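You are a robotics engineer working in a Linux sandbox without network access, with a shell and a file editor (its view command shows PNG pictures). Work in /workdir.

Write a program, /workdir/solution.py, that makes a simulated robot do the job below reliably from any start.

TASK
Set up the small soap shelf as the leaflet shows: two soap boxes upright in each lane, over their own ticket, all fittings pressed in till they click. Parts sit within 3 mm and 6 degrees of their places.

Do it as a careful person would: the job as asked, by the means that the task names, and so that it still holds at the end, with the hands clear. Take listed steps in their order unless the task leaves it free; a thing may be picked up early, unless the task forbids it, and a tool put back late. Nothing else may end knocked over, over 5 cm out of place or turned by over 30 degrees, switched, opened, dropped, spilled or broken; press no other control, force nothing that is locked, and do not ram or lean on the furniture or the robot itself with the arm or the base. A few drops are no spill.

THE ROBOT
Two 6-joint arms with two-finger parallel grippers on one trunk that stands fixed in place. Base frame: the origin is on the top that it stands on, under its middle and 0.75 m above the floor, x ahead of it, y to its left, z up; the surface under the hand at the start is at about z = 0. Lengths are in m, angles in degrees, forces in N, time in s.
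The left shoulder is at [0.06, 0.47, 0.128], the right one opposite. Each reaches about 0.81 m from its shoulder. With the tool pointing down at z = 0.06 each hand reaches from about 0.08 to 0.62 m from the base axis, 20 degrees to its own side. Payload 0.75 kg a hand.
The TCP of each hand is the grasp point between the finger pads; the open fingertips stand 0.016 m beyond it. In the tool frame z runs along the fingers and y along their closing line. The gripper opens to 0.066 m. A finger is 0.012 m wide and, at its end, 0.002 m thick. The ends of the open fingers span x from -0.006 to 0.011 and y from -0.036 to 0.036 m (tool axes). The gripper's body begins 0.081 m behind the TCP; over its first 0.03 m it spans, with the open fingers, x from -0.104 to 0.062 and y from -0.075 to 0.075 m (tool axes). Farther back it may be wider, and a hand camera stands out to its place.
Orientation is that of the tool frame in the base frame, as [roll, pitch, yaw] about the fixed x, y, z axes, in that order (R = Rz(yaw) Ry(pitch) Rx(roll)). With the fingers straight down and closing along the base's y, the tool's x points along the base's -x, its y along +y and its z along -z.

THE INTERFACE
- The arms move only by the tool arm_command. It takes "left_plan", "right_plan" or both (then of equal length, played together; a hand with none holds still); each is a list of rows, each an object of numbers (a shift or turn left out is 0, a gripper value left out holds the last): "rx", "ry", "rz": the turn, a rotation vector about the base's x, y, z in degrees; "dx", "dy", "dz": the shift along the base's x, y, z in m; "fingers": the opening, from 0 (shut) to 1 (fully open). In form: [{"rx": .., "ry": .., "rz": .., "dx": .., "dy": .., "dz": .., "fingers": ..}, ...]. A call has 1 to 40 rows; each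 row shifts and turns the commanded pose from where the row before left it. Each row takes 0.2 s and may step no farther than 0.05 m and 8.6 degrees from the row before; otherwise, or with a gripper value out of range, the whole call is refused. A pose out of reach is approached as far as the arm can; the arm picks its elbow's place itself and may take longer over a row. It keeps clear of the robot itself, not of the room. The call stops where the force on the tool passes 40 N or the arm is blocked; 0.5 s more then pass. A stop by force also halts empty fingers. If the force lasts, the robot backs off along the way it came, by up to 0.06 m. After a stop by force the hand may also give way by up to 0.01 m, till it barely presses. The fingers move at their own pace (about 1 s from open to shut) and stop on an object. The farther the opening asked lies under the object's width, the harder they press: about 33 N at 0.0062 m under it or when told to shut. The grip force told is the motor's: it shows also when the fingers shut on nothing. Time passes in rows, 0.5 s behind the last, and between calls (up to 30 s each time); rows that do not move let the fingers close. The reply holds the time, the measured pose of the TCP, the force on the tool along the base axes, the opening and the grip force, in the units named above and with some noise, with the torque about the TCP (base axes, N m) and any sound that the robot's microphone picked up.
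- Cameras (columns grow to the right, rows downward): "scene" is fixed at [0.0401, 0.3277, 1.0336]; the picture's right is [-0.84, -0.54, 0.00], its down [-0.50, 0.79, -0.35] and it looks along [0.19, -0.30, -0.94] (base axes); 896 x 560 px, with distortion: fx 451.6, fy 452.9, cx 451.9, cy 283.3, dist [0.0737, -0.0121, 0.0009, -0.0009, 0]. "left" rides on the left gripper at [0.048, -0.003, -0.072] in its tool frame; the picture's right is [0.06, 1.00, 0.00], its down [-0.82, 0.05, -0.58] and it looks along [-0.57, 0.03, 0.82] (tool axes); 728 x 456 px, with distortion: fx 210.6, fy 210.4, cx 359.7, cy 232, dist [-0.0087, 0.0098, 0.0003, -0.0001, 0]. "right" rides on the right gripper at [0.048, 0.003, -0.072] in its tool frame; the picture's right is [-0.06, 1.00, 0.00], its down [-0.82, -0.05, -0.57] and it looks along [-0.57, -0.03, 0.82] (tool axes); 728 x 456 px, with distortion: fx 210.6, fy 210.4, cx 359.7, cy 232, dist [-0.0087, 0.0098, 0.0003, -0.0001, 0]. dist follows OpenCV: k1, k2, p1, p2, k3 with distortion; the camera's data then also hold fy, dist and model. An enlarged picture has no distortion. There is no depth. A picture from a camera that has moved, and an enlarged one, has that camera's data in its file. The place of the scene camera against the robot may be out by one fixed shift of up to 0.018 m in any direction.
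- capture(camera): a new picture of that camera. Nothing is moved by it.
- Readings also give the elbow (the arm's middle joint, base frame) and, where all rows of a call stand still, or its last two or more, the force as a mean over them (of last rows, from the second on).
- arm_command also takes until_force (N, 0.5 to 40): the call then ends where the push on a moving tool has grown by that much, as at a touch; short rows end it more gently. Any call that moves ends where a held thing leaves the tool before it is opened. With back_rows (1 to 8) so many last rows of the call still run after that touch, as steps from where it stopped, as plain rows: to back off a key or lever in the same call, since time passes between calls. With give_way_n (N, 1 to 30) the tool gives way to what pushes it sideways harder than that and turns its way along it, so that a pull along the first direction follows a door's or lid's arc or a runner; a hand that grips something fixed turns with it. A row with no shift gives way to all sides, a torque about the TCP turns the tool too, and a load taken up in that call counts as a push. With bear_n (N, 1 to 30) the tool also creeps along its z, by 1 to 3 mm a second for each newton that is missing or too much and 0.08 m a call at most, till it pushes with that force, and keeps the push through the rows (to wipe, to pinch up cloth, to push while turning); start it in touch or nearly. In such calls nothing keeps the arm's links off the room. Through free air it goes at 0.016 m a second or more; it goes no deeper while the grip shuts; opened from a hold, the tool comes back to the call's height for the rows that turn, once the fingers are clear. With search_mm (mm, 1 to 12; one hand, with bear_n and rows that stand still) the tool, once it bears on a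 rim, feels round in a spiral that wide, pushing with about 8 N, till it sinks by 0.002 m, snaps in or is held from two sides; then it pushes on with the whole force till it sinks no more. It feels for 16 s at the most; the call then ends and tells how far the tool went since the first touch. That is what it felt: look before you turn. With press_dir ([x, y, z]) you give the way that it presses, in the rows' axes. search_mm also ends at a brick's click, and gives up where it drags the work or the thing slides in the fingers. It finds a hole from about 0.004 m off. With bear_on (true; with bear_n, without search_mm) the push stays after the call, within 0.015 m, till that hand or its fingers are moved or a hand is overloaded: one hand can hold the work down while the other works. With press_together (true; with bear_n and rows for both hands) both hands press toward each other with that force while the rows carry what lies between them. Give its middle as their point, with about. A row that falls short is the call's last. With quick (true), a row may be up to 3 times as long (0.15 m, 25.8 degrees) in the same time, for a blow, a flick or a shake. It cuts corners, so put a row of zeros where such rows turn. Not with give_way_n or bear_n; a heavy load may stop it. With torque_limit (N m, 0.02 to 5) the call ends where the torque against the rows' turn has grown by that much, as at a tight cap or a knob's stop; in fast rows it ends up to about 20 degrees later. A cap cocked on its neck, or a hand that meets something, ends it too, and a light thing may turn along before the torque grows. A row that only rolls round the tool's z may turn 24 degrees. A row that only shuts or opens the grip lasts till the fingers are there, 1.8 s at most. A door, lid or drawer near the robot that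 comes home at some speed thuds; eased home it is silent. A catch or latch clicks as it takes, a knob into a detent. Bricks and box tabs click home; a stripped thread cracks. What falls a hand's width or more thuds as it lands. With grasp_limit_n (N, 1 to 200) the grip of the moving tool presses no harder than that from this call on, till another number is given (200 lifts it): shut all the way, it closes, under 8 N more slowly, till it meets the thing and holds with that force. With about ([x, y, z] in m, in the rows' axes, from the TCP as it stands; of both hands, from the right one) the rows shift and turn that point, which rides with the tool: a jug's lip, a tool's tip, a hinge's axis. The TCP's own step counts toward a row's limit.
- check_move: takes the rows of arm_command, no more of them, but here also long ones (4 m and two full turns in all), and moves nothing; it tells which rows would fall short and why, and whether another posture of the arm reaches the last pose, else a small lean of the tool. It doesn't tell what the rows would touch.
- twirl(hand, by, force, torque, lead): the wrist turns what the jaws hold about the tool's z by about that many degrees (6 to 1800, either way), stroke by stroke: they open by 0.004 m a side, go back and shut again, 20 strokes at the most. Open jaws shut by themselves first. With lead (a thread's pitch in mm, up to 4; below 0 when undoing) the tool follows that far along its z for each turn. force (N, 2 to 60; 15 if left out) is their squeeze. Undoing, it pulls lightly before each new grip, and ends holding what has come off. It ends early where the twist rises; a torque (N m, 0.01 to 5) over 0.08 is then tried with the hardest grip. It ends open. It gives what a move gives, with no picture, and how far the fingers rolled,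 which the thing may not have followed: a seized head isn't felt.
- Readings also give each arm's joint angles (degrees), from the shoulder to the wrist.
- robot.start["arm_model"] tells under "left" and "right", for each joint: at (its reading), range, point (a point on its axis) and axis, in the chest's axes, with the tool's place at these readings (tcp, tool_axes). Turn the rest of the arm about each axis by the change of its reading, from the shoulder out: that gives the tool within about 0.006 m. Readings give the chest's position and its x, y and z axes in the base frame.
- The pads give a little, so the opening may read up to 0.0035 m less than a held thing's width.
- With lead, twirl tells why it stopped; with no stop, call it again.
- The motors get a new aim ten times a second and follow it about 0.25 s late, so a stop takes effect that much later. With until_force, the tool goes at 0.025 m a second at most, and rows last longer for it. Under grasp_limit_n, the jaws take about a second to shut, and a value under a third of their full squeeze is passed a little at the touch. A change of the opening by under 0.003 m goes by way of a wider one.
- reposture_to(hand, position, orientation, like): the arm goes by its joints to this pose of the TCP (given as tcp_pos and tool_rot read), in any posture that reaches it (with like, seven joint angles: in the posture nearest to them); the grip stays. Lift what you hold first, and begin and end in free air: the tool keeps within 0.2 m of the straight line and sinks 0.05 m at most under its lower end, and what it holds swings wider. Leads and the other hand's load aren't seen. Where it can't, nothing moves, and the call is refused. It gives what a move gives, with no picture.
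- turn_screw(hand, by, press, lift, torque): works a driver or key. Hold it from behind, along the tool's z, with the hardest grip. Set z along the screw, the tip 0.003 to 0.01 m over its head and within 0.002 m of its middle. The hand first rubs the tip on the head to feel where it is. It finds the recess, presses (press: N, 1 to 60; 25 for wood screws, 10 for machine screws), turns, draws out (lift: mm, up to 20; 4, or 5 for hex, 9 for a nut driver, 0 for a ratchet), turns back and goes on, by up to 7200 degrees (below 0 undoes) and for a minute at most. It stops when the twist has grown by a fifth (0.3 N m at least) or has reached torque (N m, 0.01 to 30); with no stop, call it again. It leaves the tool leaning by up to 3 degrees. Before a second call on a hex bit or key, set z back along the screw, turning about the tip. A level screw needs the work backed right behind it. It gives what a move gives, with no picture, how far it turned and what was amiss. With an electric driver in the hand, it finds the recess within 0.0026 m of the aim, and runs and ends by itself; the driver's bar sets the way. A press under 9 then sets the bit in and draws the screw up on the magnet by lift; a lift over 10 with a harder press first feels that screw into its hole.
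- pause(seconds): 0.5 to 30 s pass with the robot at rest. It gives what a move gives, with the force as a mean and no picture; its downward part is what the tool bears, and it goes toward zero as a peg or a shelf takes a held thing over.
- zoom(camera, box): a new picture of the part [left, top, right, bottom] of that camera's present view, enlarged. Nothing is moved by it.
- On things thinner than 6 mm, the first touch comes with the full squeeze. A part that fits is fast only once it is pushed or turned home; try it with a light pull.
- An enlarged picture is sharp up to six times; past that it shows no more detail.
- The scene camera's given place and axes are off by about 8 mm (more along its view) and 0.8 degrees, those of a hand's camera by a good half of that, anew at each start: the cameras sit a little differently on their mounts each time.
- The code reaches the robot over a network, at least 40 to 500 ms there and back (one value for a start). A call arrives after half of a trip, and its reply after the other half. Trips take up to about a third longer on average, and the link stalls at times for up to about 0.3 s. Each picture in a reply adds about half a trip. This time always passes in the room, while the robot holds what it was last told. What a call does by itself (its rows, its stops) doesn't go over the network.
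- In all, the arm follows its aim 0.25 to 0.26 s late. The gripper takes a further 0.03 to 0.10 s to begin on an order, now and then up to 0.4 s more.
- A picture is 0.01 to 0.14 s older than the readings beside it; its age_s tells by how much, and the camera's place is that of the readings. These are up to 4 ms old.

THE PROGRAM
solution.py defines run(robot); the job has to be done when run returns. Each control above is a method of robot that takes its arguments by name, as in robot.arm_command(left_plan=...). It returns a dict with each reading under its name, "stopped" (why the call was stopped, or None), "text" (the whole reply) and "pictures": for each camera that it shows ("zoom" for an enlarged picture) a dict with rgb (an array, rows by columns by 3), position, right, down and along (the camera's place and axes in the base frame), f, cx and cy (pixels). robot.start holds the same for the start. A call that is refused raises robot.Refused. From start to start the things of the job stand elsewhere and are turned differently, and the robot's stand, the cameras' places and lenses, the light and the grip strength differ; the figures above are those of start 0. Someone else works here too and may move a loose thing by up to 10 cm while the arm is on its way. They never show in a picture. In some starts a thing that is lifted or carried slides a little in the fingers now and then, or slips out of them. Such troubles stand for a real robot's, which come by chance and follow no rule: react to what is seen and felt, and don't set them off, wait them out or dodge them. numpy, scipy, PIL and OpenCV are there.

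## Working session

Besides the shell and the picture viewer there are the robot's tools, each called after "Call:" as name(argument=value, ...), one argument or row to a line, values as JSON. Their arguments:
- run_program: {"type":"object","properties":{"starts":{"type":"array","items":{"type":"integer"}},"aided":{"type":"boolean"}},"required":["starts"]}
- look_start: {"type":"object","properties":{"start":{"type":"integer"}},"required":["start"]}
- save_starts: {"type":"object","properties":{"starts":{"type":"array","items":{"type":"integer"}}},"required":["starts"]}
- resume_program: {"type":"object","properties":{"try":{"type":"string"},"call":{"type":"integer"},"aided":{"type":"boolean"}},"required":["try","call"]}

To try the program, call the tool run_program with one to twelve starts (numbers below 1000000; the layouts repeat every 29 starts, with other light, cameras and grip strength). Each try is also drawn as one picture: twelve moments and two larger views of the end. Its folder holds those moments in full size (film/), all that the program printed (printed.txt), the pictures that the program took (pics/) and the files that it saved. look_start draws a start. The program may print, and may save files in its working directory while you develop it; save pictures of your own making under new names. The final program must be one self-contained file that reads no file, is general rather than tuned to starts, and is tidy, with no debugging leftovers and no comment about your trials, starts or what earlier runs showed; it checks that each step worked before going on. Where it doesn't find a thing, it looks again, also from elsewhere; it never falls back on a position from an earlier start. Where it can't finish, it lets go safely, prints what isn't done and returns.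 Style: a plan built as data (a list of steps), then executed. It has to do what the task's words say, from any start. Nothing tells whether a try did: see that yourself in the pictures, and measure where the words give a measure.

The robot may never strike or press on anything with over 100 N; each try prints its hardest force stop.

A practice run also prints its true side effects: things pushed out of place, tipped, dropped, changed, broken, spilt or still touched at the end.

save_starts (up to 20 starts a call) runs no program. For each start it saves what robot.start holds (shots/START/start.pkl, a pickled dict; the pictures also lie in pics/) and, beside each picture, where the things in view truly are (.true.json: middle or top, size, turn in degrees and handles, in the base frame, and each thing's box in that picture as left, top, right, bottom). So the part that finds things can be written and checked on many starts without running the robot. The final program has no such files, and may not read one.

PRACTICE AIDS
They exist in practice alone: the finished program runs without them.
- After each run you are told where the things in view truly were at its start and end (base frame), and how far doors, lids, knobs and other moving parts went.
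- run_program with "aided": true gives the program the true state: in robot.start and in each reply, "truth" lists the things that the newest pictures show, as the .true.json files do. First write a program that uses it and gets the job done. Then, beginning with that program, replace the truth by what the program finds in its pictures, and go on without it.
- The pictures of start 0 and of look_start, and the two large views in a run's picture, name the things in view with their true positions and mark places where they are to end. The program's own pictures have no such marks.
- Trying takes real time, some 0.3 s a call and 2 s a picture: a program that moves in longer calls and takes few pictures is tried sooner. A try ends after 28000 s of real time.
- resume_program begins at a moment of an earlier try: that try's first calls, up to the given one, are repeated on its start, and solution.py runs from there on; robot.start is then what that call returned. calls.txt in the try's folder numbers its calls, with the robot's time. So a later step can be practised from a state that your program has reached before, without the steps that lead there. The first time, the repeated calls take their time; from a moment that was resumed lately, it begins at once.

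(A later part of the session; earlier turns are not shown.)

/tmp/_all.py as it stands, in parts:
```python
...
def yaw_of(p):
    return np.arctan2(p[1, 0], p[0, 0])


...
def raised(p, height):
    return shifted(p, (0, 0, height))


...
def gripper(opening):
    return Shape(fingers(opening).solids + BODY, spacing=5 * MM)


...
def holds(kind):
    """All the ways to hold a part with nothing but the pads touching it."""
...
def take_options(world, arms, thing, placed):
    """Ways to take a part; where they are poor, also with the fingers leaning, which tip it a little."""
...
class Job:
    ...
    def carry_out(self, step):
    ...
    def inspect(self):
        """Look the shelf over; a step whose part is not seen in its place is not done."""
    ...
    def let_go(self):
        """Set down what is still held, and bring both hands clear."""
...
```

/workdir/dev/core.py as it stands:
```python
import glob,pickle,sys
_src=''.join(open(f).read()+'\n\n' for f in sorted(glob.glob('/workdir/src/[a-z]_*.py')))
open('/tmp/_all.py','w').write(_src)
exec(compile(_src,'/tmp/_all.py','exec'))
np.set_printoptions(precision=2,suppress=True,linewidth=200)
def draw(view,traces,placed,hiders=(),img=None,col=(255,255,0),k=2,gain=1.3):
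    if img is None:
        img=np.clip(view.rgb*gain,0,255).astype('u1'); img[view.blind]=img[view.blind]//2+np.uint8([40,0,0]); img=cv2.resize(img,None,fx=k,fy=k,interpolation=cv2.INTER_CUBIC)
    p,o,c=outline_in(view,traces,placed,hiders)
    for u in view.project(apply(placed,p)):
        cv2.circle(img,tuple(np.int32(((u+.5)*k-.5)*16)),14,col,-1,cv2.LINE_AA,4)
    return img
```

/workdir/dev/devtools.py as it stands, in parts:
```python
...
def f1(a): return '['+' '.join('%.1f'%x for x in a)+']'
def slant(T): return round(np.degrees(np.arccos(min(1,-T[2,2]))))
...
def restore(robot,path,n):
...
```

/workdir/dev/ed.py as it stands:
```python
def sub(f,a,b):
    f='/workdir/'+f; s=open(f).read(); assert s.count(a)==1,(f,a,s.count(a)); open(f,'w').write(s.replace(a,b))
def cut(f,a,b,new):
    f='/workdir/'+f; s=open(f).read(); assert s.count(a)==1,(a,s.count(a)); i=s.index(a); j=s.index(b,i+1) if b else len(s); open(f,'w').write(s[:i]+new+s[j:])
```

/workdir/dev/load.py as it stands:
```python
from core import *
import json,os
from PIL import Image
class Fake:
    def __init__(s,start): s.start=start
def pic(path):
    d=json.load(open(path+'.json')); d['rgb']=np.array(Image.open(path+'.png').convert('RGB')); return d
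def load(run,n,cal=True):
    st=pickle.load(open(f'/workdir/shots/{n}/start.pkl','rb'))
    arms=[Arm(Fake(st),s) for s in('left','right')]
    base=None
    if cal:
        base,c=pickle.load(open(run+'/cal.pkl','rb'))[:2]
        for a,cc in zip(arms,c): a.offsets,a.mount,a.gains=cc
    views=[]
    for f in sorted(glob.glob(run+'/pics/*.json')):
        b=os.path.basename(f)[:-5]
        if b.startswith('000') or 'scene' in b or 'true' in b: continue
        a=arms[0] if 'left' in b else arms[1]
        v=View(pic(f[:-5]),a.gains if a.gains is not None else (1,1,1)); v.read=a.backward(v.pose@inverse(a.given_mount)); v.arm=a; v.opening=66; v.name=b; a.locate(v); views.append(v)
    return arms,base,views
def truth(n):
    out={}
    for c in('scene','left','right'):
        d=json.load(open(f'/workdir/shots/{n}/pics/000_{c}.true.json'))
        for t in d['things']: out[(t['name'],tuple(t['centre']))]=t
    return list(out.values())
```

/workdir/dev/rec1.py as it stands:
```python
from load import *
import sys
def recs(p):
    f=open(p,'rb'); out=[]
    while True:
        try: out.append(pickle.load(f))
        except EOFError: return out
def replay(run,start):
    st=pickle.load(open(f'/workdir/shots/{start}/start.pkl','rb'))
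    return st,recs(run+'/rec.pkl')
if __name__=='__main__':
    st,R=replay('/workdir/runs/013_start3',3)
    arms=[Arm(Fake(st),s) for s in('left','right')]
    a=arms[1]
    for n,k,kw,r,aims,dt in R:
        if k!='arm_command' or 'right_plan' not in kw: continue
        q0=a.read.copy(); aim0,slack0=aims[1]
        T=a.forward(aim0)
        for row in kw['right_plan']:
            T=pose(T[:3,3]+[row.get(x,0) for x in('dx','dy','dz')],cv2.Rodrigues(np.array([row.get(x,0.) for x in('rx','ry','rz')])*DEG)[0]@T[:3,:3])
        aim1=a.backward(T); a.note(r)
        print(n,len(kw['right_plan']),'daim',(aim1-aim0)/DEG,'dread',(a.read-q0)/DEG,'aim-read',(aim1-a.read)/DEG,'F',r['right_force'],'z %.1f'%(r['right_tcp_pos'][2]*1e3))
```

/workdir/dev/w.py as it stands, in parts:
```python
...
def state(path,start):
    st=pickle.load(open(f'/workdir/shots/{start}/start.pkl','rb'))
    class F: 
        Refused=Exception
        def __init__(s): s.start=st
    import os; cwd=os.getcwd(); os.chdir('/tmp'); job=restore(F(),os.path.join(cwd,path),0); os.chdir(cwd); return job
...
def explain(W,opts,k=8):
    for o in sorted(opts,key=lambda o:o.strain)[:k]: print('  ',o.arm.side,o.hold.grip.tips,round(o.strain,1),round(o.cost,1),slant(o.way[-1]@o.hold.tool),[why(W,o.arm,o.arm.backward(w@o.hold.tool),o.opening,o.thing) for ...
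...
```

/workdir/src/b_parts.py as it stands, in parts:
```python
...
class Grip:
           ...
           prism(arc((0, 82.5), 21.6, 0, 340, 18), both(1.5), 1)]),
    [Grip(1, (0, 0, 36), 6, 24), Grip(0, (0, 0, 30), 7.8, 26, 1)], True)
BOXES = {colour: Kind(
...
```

View /workdir/runs/027_start16/film.png

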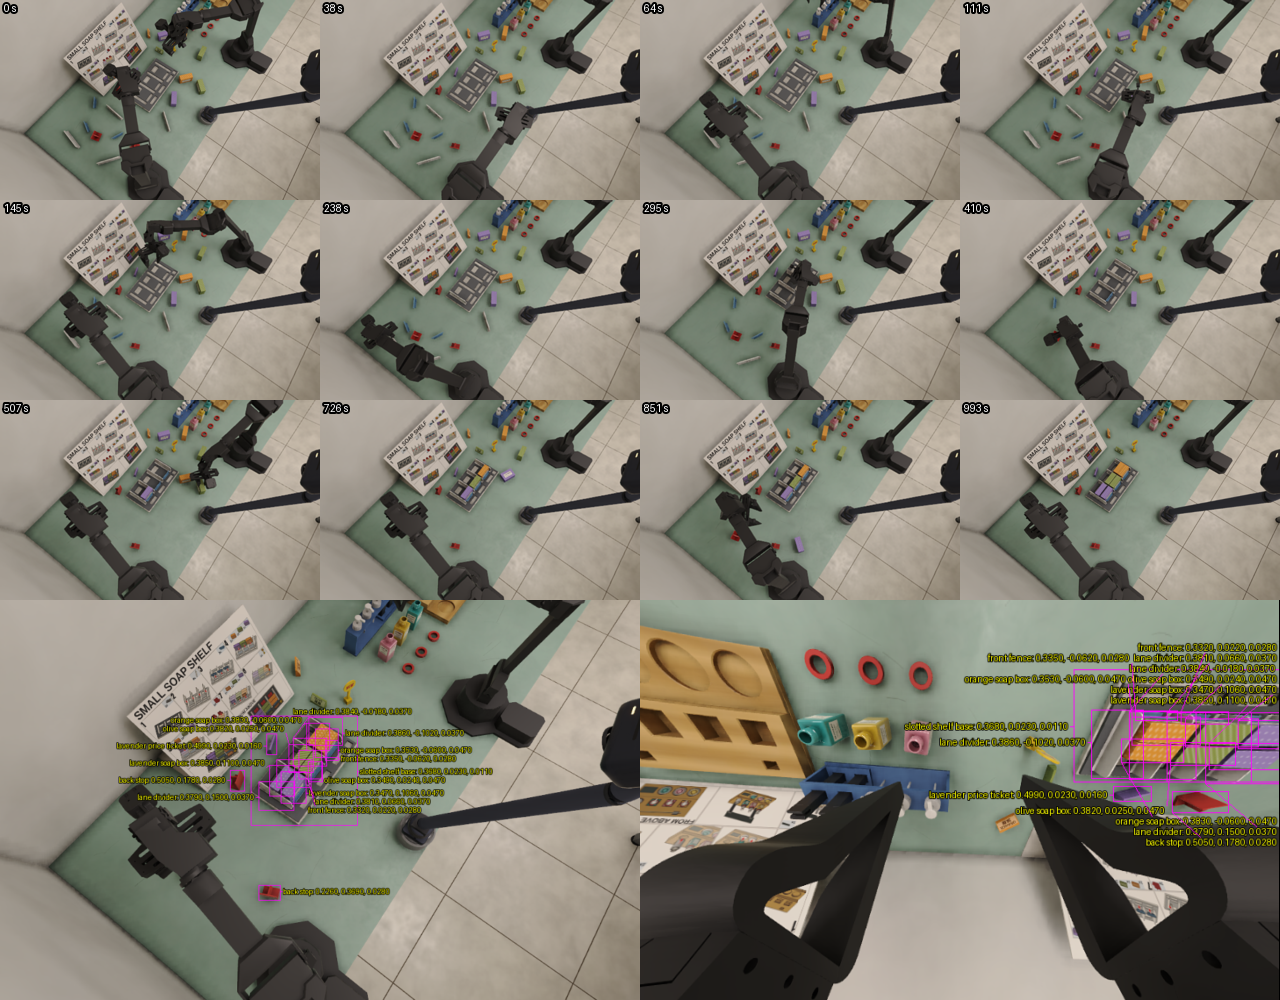

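```bash
cd /workdir; ls runs/019_start8/state55*; grep -n "TROUBLE\|^#" runs/019_start8/log.txt | cut -c1-200 | tail -14; cat > solution.py <<'E'
import sys; sys.path.insert(0,'/workdir/dev')
from devtools import *
def run(robot):
    job=restore(robot,'/workdir/runs/019_start8/state554.pkl',554)
    for step in PLAN:
        if step not in job.done: job.carry_out(step)
    job.inspect(); job.let_go(); print(len(job.done))
E
```

```text
runs/019_start8/state554.pkl
330:#22 call 498 t=1015 the back stop at 84, 44.4 mm on the base right final from [140.0 -180.0 28.0] tips (0, 7.5, 29) slant 0/0
344:#23 call 515 t=1055 the lavender ticket at -84, -64.7 mm on the base left final from [331.7 184.6 15.5] tips (0, 1, 12) slant 0/0
360:#24 call 534 t=1089 the olive ticket at 0, -64.7 mm on the base right final from [166.4 -64.8 15.5] tips (0, 1, 12) slant 0/0
377:#25 call 554 t=1160 the orange ticket at 84, -64.7 mm on the base right final from [468.1 -163.3 15.5] tips (0, 1, 12) slant 0/0
394:  TROUBLE at call 573: no flag can be brought to its place; open 66.0 tips [281.9 -123.0 70.0]
396:  TROUBLE at call 583: no flag can be brought to its place; open 66.0 tips [395.5 -53.3 176.7]
398:  TROUBLE at call 593: no flag can be brought to its place; open 66.0 tips [395.7 -51.7 176.9]
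400:  TROUBLE at call 603: no flag can be brought to its place; open 66.0 tips [396.1 -51.9 175.5]
402:  TROUBLE at call 613: no flag can be brought to its place; open 66.0 tips [396.5 -52.5 174.7]
404:  TROUBLE at call 623: no flag can be brought to its place; open 66.0 tips [395.0 -52.0 175.8]
406:  TROUBLE at call 633: no flag can be brought to its place; open 66.0 tips [396.3 -51.2 177.0]
408:  TROUBLE at call 643: no flag can be brought to its place; open 66.0 tips [396.0 -51.9 175.7]
410:  TROUBLE at call 653: no flag can be brought to its place; open 66.0 tips [397.2 -51.5 175.7]
412:  TROUBLE at call 663: no flag can be brought to its place; open 66.0 tips [396.8 -51.0 171.0]
```

Call:
resume_program(
  try="019_start8",
  call=554,
  aided=true,
)

```text
start 8: the program crashed; ended at 1495 s after 118 calls; force stops 1, the hardest at 47 N; side effects: none; picture: runs/028_start8/film.png
truly, at the start (base frame, m): slotted shelf base middle [0.34, -0.032, 0.011], turned -86.0 degrees; lavender soap box middle [0.189, -0.137, 0.026], turned 133.0 degrees; lavender soap box middle [0.137, 0.067, 0.026], turned -73.0 degrees; olive soap box middle [0.513, -0.272, 0.026], turned -132.0 degrees; olive soap box middle [0.417, -0.29, 0.026], turned -46.0 degrees; orange soap box middle [0.255, -0.359, 0.026], turned -61.0 degrees; orange soap box middle [0.218, -0.261, 0.026], turned 15.0 degrees; lane divider middle [0.232, 0.425, 0.023], turned -65.0 degrees; lane divider middle [0.141, 0.185, 0.023], turned 44.0 degrees; lane divider middle [0.221, 0.318, 0.023], turned -66.0 degrees; lane divider middle [0.458, 0.351, 0.023], turned -177.0 degrees; front fence middle [0.386, 0.351, 0.014], turned -84.0 degrees; back stop middle [0.64, 0.394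, 0.028], turned -4.0 degrees; lavender price ticket middle [0.329, 0.188, 0.016], turned -113.0 degrees; front fence middle [0.412, 0.185, 0.014], turned -171.0 degrees; back stop middle [0.539, 0.321, 0.028], turned 128.0 degrees
truly, at the end (base frame, m): slotted shelf base middle [0.34, -0.032, 0.011], turned -86.0 degrees; lavender soap box middle [0.347, 0.051, 0.047], turned 94.0 degrees; lavender soap box middle [0.316, 0.049, 0.047], turned -86.0 degrees; olive soap box middle [0.353, -0.031, 0.047], turned -86.0 degrees; olive soap box middle [0.322, -0.033, 0.047], turned 94.0 degrees; orange soap box middle [0.361, -0.115, 0.047], turned -86.0 degrees; orange soap box middle [0.328, -0.116, 0.047], turned 94.0 degrees; lane divider middle [0.362, -0.157, 0.037], turned -86.0 degrees; lane divider middle [0.346, 0.094, 0.037], turned 94.0 degrees; lane divider middle [0.351, 0.011, 0.037], turned -87.0 degrees; lane divider middle [0.357, -0.073, 0.037], turned 94.0 degrees; front fence middle [0.299, 0.049, 0.028], turned -86.0 degrees; back stop middle [0.39, -0.113, 0.042], turned -86.0 degrees; lavender price ticket middle [0.27, 0.047, 0.029], turned -86.0 degrees; front fence middle [0.304, -0.035, 0.028], turned 93.0 degrees; back stop middle [0.384, -0.029, 0.042], turned -86.0 degrees
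At the flag at 134, -65 mm on the base: stopped in row 9 (right hand): the force on the tool passed its limit at 47 N (the readings are from after the stop).
At the flag at 134, -65 mm on the base: no flag can be brought to its place.
At the flag at 134, -65 mm on the base: no flag can be brought to its place.
At the flag at 134, -65 mm on the base: no flag can be brought to its place.
At the flag at 134, -65 mm on the base: no flag can be brought to its place.
At the flag at 134, -65 mm on the base: no flag can be brought to its place.
At the flag at 134, -65 mm on the base: no flag can be brought to its place.
At the flag at 134, -65 mm on the base: no flag can be brought to its place.
At the flag at 134, -65 mm on the base: no flag can be brought to its place.
At the flag at 134, -65 mm on the base: no flag can be brought to its place.
Traceback (most recent call last):
  File "solution.py", line 6, in run
    if step not in job.done: job.carry_out(step)
                             ~~~~~~~~~~~~~^^^^^^
  File "/tmp/_all.py", line 2082, in carry_out
    raise Trouble(f"{step} could not be placed")
core.Trouble: the flag at 134, -65 mm on the base could not be placed
```

```bash
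cd /workdir; cut -c1-260 runs/028_start8/log.txt | grep -v "^    at" | head -50; ls runs/028_start8 runs/028_start8/pics | head -60
```

```text
#1 call 554 t=1160 the orange ticket at 84, -64.7 mm on the base right final from [468.1 -163.3 15.5] tips (0, 1, 12) slant 5/5
  seen 0.98 120 [-0.4 -1.2 -0.3 -0.2 0.1 -0.5] | far
  gripped 52.8 of 54 F 32.7
  held 0.98 51 [0.1 0.9 -0.2 0.4 0.1 -0.3] open 52.8 | far
  base 0.75 561 [0.8 -0.8 -0.4 -0.2 -0.1 0.1]
    >> call 568 arm_command  : snap
#2 call 571 t=1194 the flag at 134, -65 mm on the base right final from [431.0 -424.3 51.9] tips (0, 0, 30) slant 30/30
  seen 0.89 110 [-0.4 0.3 -0.1 0.5 0.1 -0.8] | no truth
    >> call 575 arm_command stopped in row 9 (right hand): the force on the tool passed its limit at 47 N (the reading 
  TROUBLE at call 575: stopped in row 9 (right hand): the force on the tool passed its limit at 47 N (the readings are from after the stop); open 26.1 tips [442.3 -428.6 96.7]
  world: wanting [] [('flag', '[486.8 -435.5 17.1]', 'LYING')]
  TROUBLE at call 586: no flag can be brought to its place; open 66.0 tips [406.5 -375.8 139.3]
  world: wanting [] [('flag', '[486.8 -435.5 17.1]', 'LYING')]
  TROUBLE at call 596: no flag can be brought to its place; open 66.0 tips [462.8 -509.6 191.9]
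  world: wanting [] [('flag', '[486.8 -435.5 17.1]', 'LYING')]
  TROUBLE at call 606: no flag can be brought to its place; open 66.0 tips [385.9 -541.5 158.7]
  world: wanting [] [('flag', '[486.8 -435.5 17.1]', 'LYING')]
  TROUBLE at call 617: no flag can be brought to its place; open 66.0 tips [418.3 -363.5 136.1]
  world: wanting [] [('flag', '[486.8 -435.5 17.1]', 'LYING')]
  TROUBLE at call 629: no flag can be brought to its place; open 66.0 tips [345.8 -369.9 161.7]
  world: wanting [] [('flag', '[486.8 -435.5 17.1]', 'LYING')]
  TROUBLE at call 639: no flag can be brought to its place; open 66.0 tips [462.3 -510.3 189.9]
  world: wanting [] [('flag', '[486.8 -435.5 17.1]', 'LYING')]
  TROUBLE at call 649: no flag can be brought to its place; open 66.0 tips [385.9 -541.6 158.5]
  world: wanting [] [('flag', '[486.8 -435.5 17.1]', 'LYING')]
  TROUBLE at call 660: no flag can be brought to its place; open 66.0 tips [418.4 -364.8 136.1]
  world: wanting [] [('flag', '[486.8 -435.5 17.1]', 'LYING')]
  TROUBLE at call 672: no flag can be brought to its place; open 66.0 tips [346.7 -370.4 162.9]
runs/028_start8:
calls.txt
film
film.png
held564.pkl
log.txt
pics
printed.txt
rec.pkl
solution.py
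state554.pkl
state571.pkl
v01a.jpg
v01b.jpg
v02a.jpg

runs/028_start8/pics:
612_right.json
612_right.png
620_right.json
620_right.png
629_right.json
629_right.png
636_right.json
636_right.png
639_right.json
639_right.png
641_right.json
641_right.png
643_right.json
643_right.png
647_right.json
647_right.png
649_right.json
649_right.png
651_right.json
651_right.png
653_right.json
653_right.png
657_right.json
657_right.png
659_right.json
659_right.png
661_right.json
661_right.png
664_right.json
664_right.png
669_right.json
669_right.png
671_right.json
671_right.png
673_right.json
673_right.png
675_right.json
675_right.png
680_right.json
680_right.png
683_right.json
683_right.png
686_right.json
```

View /workdir/runs/028_start8/film.png

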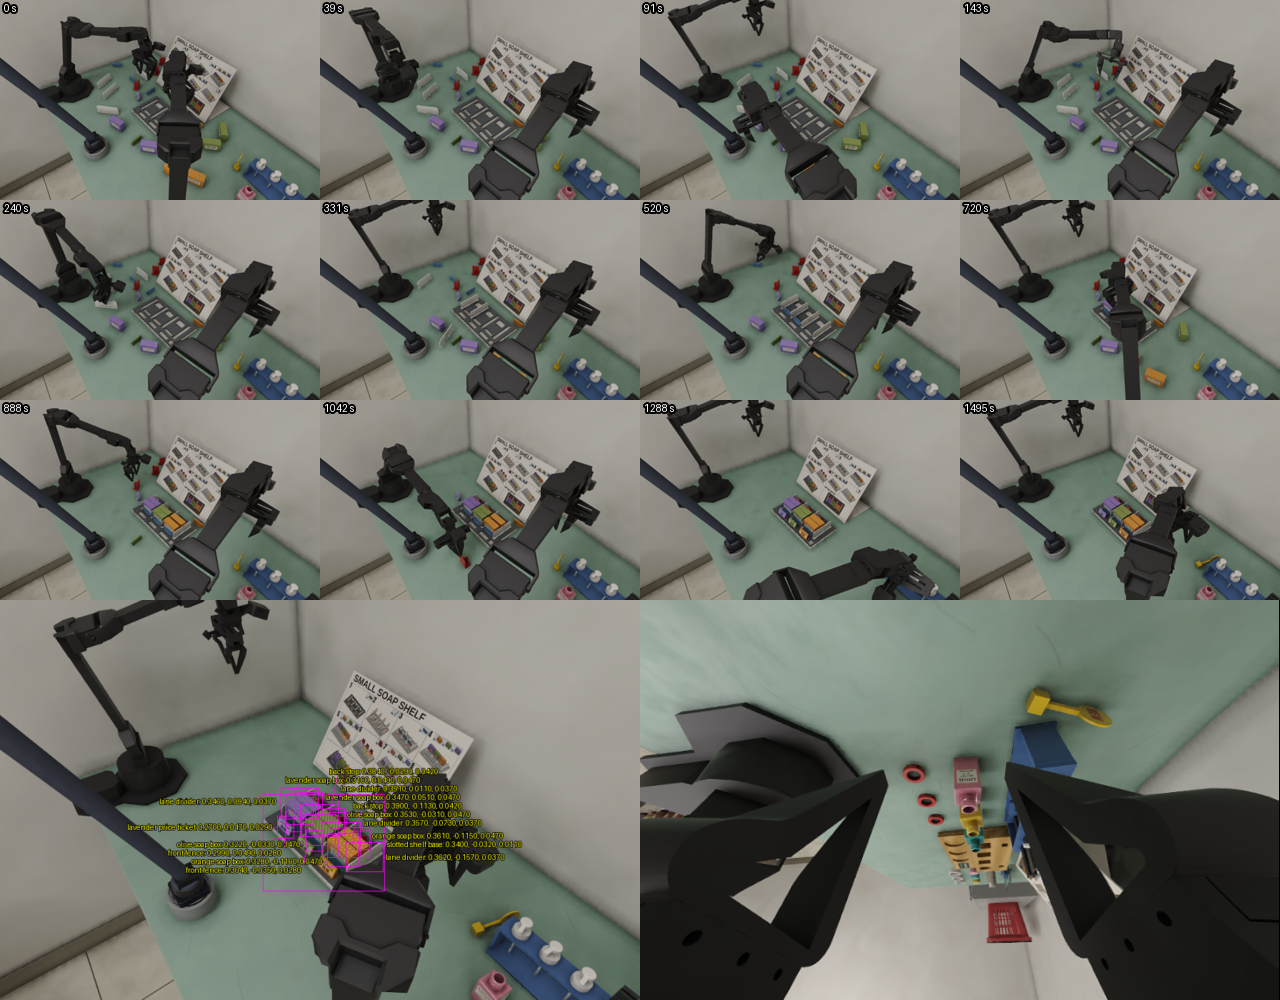

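View /workdir/runs/028_start8/v02a.jpg

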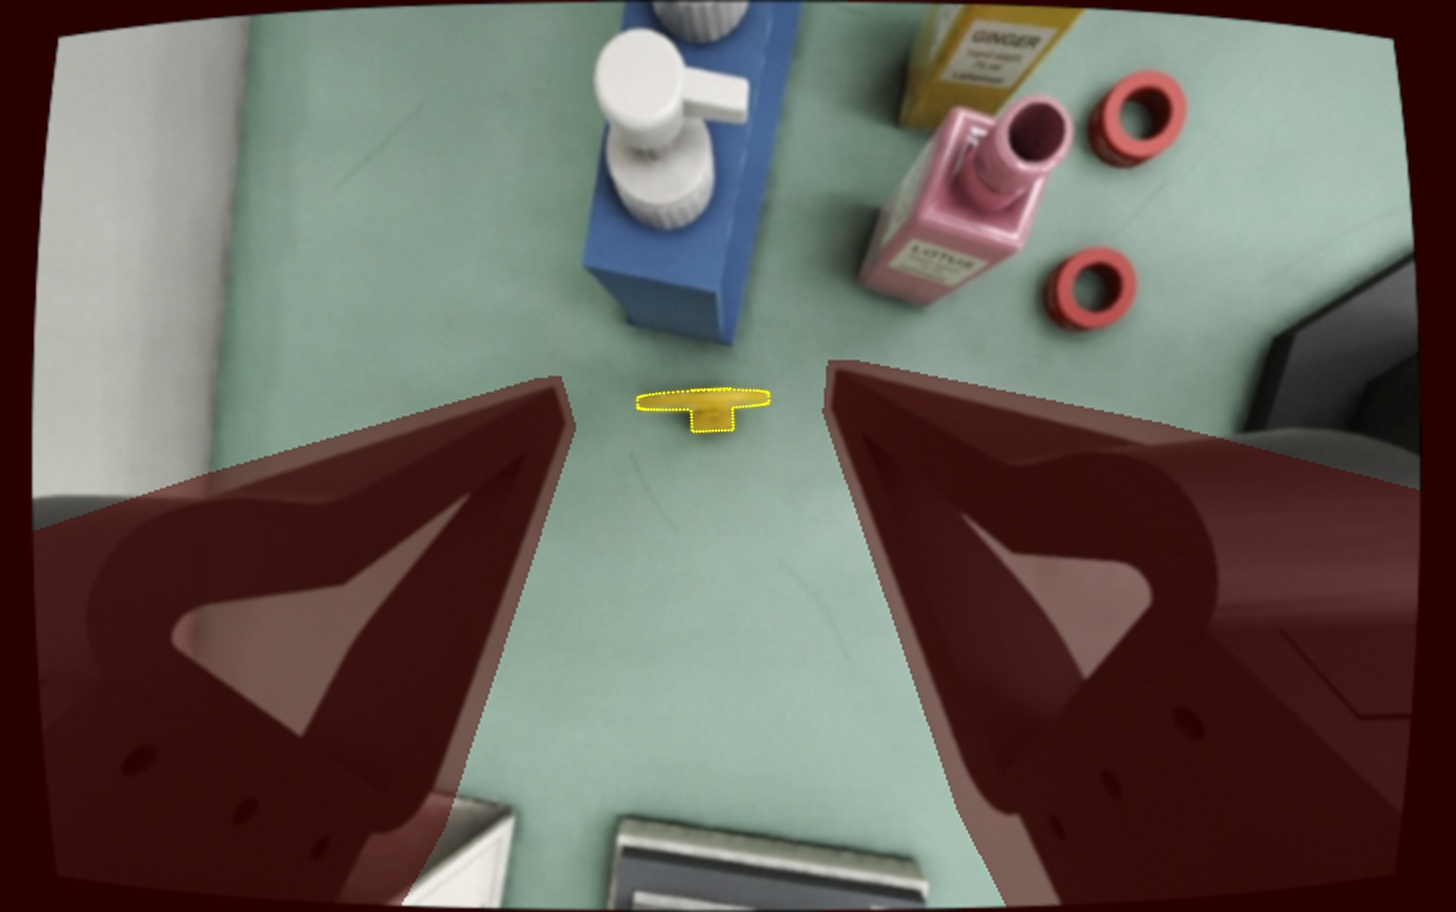

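```bash
cd /workdir/dev; cat > t52.py <<'E'
from w import *
# which holds meet their own part on a vertical way in or out
for K in (DIVIDER,FENCE,STOP,FLAG,BOXES['olive'],TICKETS['olive']):
    for ri,rest in enumerate(K.shape.rests):
        bad=[];n=0
        for h in holds(K):
            if (rest@h.tool)[2,2]<-.4:
                n+=1
                g=min(gap((gripper(h.grip.opening),raised(rest@h.tool,z*MM)),(K.shape,rest),8*MM) for z in range(0,90,6))
                if g<2*MM: bad.append((h.grip.axis,h.grip.tips,slant(rest@h.tool),round(g/MM)))
        print(K.name,ri,f1(rest[2,:3]),n,'bad',len(bad),bad[:6])
job=state('../runs/028_start8/state571.pkl',8); W=job.world
t=[t for t in W.loose][0]; print(t.kind.name,f1(t.middle/MM),yaw_of(t.pose)/DEG)
O=take_options(W,job.arms,t,t.pose); explain(W,O,24)
E
python3 t52.py
```

```text
divider 0 [0.0 0.0 1.0] 168 bad 0 []
divider 1 [1.0 -0.0 -0.1] 0 bad 0 []
divider 2 [-1.0 -0.0 -0.1] 0 bad 0 []
front fence 0 [0.0 0.0 1.0] 66 bad 0 []
front fence 1 [-0.0 1.0 -0.3] 0 bad 0 []
front fence 2 [0.0 -1.0 -0.3] 0 bad 0 []
back stop 0 [0.0 0.0 1.0] 120 bad 2 [(0, (0, 7.5, 29), 10, 2), (0, (0, 9, 37), 20, 1)]
back stop 1 [1.0 0.0 0.0] 28 bad 0 []
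back stop 2 [-0.0 1.0 -0.0] 28 bad 0 []
back stop 3 [-0.0 -1.0 -0.0] 0 bad 0 []
back stop 4 [-1.0 -0.0 -0.0] 28 bad 0 []
flag 0 [0.0 0.0 1.0] 48 bad 14 [(0, (0, 0, 30), 60, -1), (0, (0, 0, 30), 50, -2), (0, (0, 0, 30), 40, -2), (0, (0, 0, 30), 30, -3), (0, (0, 0, 30), 40, -2), (0, (0, 0, 30), 50, -1)]
flag 1 [1.0 -0.0 0.1] 16 bad 0 []
flag 2 [-1.0 -0.0 0.1] 16 bad 0 []
flag 3 [0.0 1.0 -0.1] 13 bad 0 []
flag 4 [-0.0 -1.0 -0.1] 13 bad 0 []
olive box 0 [0.0 0.0 1.0] 204 bad 0 []
olive box 1 [1.0 0.0 0.0] 126 bad 0 []
olive box 2 [-0.0 1.0 -0.0] 34 bad 0 []
olive box 3 [-0.0 -1.0 0.0] 34 bad 0 []
olive box 4 [-1.0 0.0 0.0] 126 bad 0 []
olive box 5 [0.0 0.0 -1.0] 34 bad 0 []
olive ticket 0 [0.0 0.0 1.0] 136 bad 0 []
olive ticket 1 [1.0 0.0 0.0] 42 bad 0 []
olive ticket 2 [-0.0 -1.0 -0.0] 14 bad 0 []
olive ticket 3 [-1.0 -0.0 -0.0] 42 bad 0 []
olive ticket 4 [-0.0 0.9 -0.4] 8 bad 0 []
flag [431.0 -424.3 51.9] 14.499999999999998
   right (0, 0, 36) 0.0 inf 0 [[('clutter', -18)], []]
   right (0, 0, 36) 0.0 inf 5 [[('clutter', -18)], []]
   right (0, 0, 36) 0.0 inf 5 [[('clutter', -18)], []]
   right (0, 0, 36) 0.1 inf 10 [[('clutter', -15)], []]
   right (0, 0, 36) 0.1 inf 10 [[('clutter', -17)], []]
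   right (0, 0, 36) 0.2 inf 15 [[('clutter', -9)], []]
   right (0, 0, 36) 0.2 inf 15 [[('clutter', -12)], []]
   right (0, 0, 36) 0.4 inf 20 [[('clutter', -8)], []]
   right (0, 0, 36) 0.4 inf 20 [[('clutter', -11)], []]
   right (0, 0, 36) 0.9 inf 30 [[('clutter', -4)], []]
   right (0, 0, 30) 1.5 inf 30 [[('clutter', -35)], [('clutter', -1)]]
   right (0, 0, 30) 1.5 1.5 30 [[], []]
   right (0, 0, 36) 2.1 inf 30 [[('clutter', -5)], []]
   right (0, 0, 36) 2.1 inf 20 [[('clutter', -7)], []]
   right (0, 0, 30) 2.1 2.1 40 [[], []]
   right (0, 0, 30) 2.1 inf 40 [[('clutter', -38)], [('clutter', -17)]]
   right (0, 0, 30) 2.2 2.2 40 [[], []]
   right (0, 0, 30) 2.3 inf 40 [[('clutter', -23)], []]
   right (0, 0, 36) 2.5 inf 30 [[('clutter', -8)], []]
   right (0, 0, 30) 3.0 3.0 50 [[], []]
   right (0, 0, 30) 3.1 3.1 50 [[], []]
   right (0, 0, 30) 3.3 inf 50 [[('clutter', -37)], [('clutter', -25)]]
   right (0, 0, 30) 3.3 inf 50 [[('clutter', -32)], [('clutter', -5)]]
   right (0, 0, 30) 4.0 inf 60 [[('table', -17)], []]
```

```bash
cd /workdir/dev; python3 - <<'E'
from ed import *
sub('src/b_parts.py',"[Grip(1, (0, 0, 36), 6, 24), Grip(0, (0, 0, 30), 7.8, 26, 1)], True)","[Grip(1, (0, 0, 36), 6, 24), Grip(1, (0, 0, 50), 6, 24, 0.4), Grip(1, (0, 0, 72), 3, 22, 1.2)], True)")
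E
python3 t52.py | tail -25 | head -12
```

```text
flag [431.0 -424.3 51.9] 14.499999999999998
   right (0, 0, 36) 0.0 inf 0 [[('clutter', -18)], []]
   right (0, 0, 36) 0.0 inf 5 [[('clutter', -18)], []]
   right (0, 0, 36) 0.0 inf 5 [[('clutter', -18)], []]
   right (0, 0, 36) 0.1 inf 10 [[('clutter', -15)], []]
   right (0, 0, 36) 0.1 inf 10 [[('clutter', -17)], []]
   right (0, 0, 50) 0.2 inf 0 [[('clutter', -11)], []]
   right (0, 0, 36) 0.2 inf 15 [[('clutter', -9)], []]
   right (0, 0, 36) 0.2 inf 15 [[('clutter', -12)], []]
   right (0, 0, 50) 0.2 inf 5 [[('clutter', -11)], []]
   right (0, 0, 50) 0.2 inf 5 [[('clutter', -11)], []]
   right (0, 0, 50) 0.3 inf 10 [[('clutter', -8)], []]
```

Call:
resume_program(
  try="019_start8",
  call=554,
  aided=true,
)

```text
start 8: the program ran to its end; ended at 1274 s after 50 calls; force stops 0; side effects: none; picture: runs/029_start8/film.png
truly, at the start (base frame, m): slotted shelf base middle [0.34, -0.032, 0.011], turned -86.0 degrees; lavender soap box middle [0.189, -0.137, 0.026], turned 133.0 degrees; lavender soap box middle [0.137, 0.067, 0.026], turned -73.0 degrees; olive soap box middle [0.513, -0.272, 0.026], turned -132.0 degrees; olive soap box middle [0.417, -0.29, 0.026], turned -46.0 degrees; orange soap box middle [0.255, -0.359, 0.026], turned -61.0 degrees; orange soap box middle [0.218, -0.261, 0.026], turned 15.0 degrees; lane divider middle [0.232, 0.425, 0.023], turned -65.0 degrees; lane divider middle [0.141, 0.185, 0.023], turned 44.0 degrees; lane divider middle [0.221, 0.318, 0.023], turned -66.0 degrees; lane divider middle [0.458, 0.351, 0.023], turned -177.0 degrees; front fence middle [0.386, 0.351, 0.014], turned -84.0 degrees; back stop middle [0.64, 0.394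, 0.028], turned -4.0 degrees; lavender price ticket middle [0.329, 0.188, 0.016], turned -113.0 degrees; front fence middle [0.412, 0.185, 0.014], turned -171.0 degrees; back stop middle [0.539, 0.321, 0.028], turned 128.0 degrees
truly, at the end (base frame, m): slotted shelf base middle [0.34, -0.032, 0.011], turned -86.0 degrees; lavender soap box middle [0.347, 0.051, 0.047], turned 94.0 degrees; lavender soap box middle [0.316, 0.049, 0.047], turned -86.0 degrees; olive soap box middle [0.353, -0.031, 0.047], turned -86.0 degrees; olive soap box middle [0.322, -0.033, 0.047], turned 94.0 degrees; orange soap box middle [0.361, -0.115, 0.047], turned -86.0 degrees; orange soap box middle [0.328, -0.116, 0.047], turned 94.0 degrees; lane divider middle [0.362, -0.157, 0.037], turned -86.0 degrees; lane divider middle [0.346, 0.094, 0.037], turned 94.0 degrees; lane divider middle [0.351, 0.011, 0.037], turned -87.0 degrees; lane divider middle [0.357, -0.073, 0.037], turned 94.0 degrees; front fence middle [0.299, 0.049, 0.028], turned -86.0 degrees; back stop middle [0.39, -0.113, 0.042], turned -86.0 degrees; lavender price ticket middle [0.27, 0.047, 0.029], turned -86.0 degrees; front fence middle [0.304, -0.035, 0.028], turned 93.0 degrees; back stop middle [0.384, -0.029, 0.042], turned -86.0 degrees
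At the orange ticket at 84, -64.7 mm on the base: the orange ticket has slid in the fingers.
At the orange ticket at 84, -64.7 mm on the base: the orange ticket has slid in the fingers.
20
```

```bash
cd /workdir; cut -c1-260 runs/029_start8/log.txt | head -70
```

```text
#1 call 554 t=1160 the orange ticket at 84, -64.7 mm on the base right final from [468.1 -163.3 15.5] tips (0, 1, 12) slant 5/5
  seen 0.99 121 [-0.4 -1.2 -0.3 -0.2 0.1 -0.5] | far
    at [-0.9 0.2 1.8] [0.4 0.0 -0.1] F [-1.0 1.0 2.4] 
    at [0.2 0.4 -0.0] [-0.2 0.1 -0.1] F [-0.5 0.4 1.5] 
    at [-0.2 0.1 -0.3] [0.1 0.1 -0.1] F [-1.5 1.0 2.8] 
  gripped 52.8 of 54 F 32.7
  held 0.93 51 [0.3 1.9 -4.7 7.9 -0.3 0.1] open 52.8 | far
  TROUBLE at call 564: the orange ticket has slid in the fingers; open 52.8 tips [283.8 -122.6 77.7]
  held 1.00 81 [0.1 0.1 1.5 -7.9 0.0 -0.3] open 52.8 | far
  TROUBLE at call 567: the orange ticket has slid in the fingers; open 52.8 tips [342.2 -299.4 55.9]
  held 1.00 50 [-0.2 -0.0 0.2 0.1 0.1 -0.0] open 52.8 | far
  base 0.75 566 [0.5 -0.6 -0.4 -0.1 -0.1 0.1]
    at [-0.1 0.9 0.7] [0.2 0.2 -0.0] F [0.3 1.0 2.0] 
    at [0.3 0.5 0.2] [-0.0 0.0 -0.1] F [-0.9 1.0 2.0] 
    at [0.1 -0.5 3.4] [-0.2 0.0 0.1] F [1.9 -1.0 7.4] 
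    at [0.0 -0.8 2.0] [0.0 0.0 0.3] F [-0.2 -0.3 9.9] 
    >> call 575 arm_command  : snap
    at [0.1 -0.6 -0.8] [0.1 0.1 0.2] F [-4.6 -0.6 10.6] 
    at [0.2 -0.7 -1.7] [0.1 -0.0 0.3] F [-1.9 1.5 6.3] 
    at [0.5 -0.9 -1.6] [0.0 -0.2 0.3] F [-1.1 0.4 0.1] released
#2 call 578 t=1210 the flag at 134, -65 mm on the base right final from [431.0 -424.3 51.9] tips (0, 0, 72) slant 30/30
  seen 0.86 127 [-1.2 0.6 -0.1 0.3 -0.0 -0.7] | no truth
    at [0.7 0.2 1.5] [0.1 0.0 -0.0] F [0.5 1.1 3.3] 
    at [-0.2 0.1 0.3] [-0.0 0.0 -0.0] F [0.0 0.4 1.3] 
    at [-0.3 0.4 0.2] [-0.0 0.0 0.0] F [-0.2 1.3 2.3] 
  gripped 1.7 of 3 F 33.1
  held 0.59 24 [-0.1 -0.1 -0.1 -0.1 0.3 0.1] open 1.7 | no truth
  base 0.89 435 [1.1 -0.1 -0.0 -0.0 -0.1 0.0]
    at [0.2 1.3 0.6] [0.1 -0.2 0.4] F [-2.0 -0.1 2.1] 
    at [0.7 -0.1 -1.0] [0.1 -0.0 -0.1] F [0.9 -0.4 1.1] 
    >> call 591 arm_command  : snap
    at [-0.5 0.1 1.6] [0.0 0.1 -0.1] F [-2.8 -0.8 5.1] 
    at [-0.6 -0.2 1.2] [-0.1 0.1 -0.2] F [0.6 -0.4 9.9] 
    at [-0.6 -0.3 1.3] [-0.1 0.1 -0.2] F [-0.1 1.1 -0.8] released
  inspect the divider at -126, 14 mm on the base 0.6
  inspect the divider at -42, 14 mm on the base 0.77
  inspect the divider at 42, 14 mm on the base 0.87
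  inspect the divider at 126, 14 mm on the base 0.84
  inspect the front fence at -84, -36 mm on the base 0.98
  inspect the front fence at 0, -36 mm on the base 0.94
  inspect the front fence at 84, -36 mm on the base 0.99
  inspect the lavender box at -84, -18.6 mm on the base 1.0
  inspect the olive box at 0, -18.6 mm on the base 0.99
  inspect the orange box at 84, -18.6 mm on the base 0.85
  inspect the lavender box at -84, 13.5 mm on the base 1.0
  inspect the olive box at 0, 13.5 mm on the base 0.89
  inspect the orange box at 84, 13.5 mm on the base 0.99
  inspect the back stop at -84, 44.4 mm on the base 0.94
  inspect the back stop at 0, 44.4 mm on the base 0.93
  inspect the back stop at 84, 44.4 mm on the base 0.93
  inspect the lavender ticket at -84, -64.7 mm on the base 0.98
  inspect the olive ticket at 0, -64.7 mm on the base 0.77
  inspect the orange ticket at 84, -64.7 mm on the base 0.77
  inspect the flag at 134, -65 mm on the base 0.88
```

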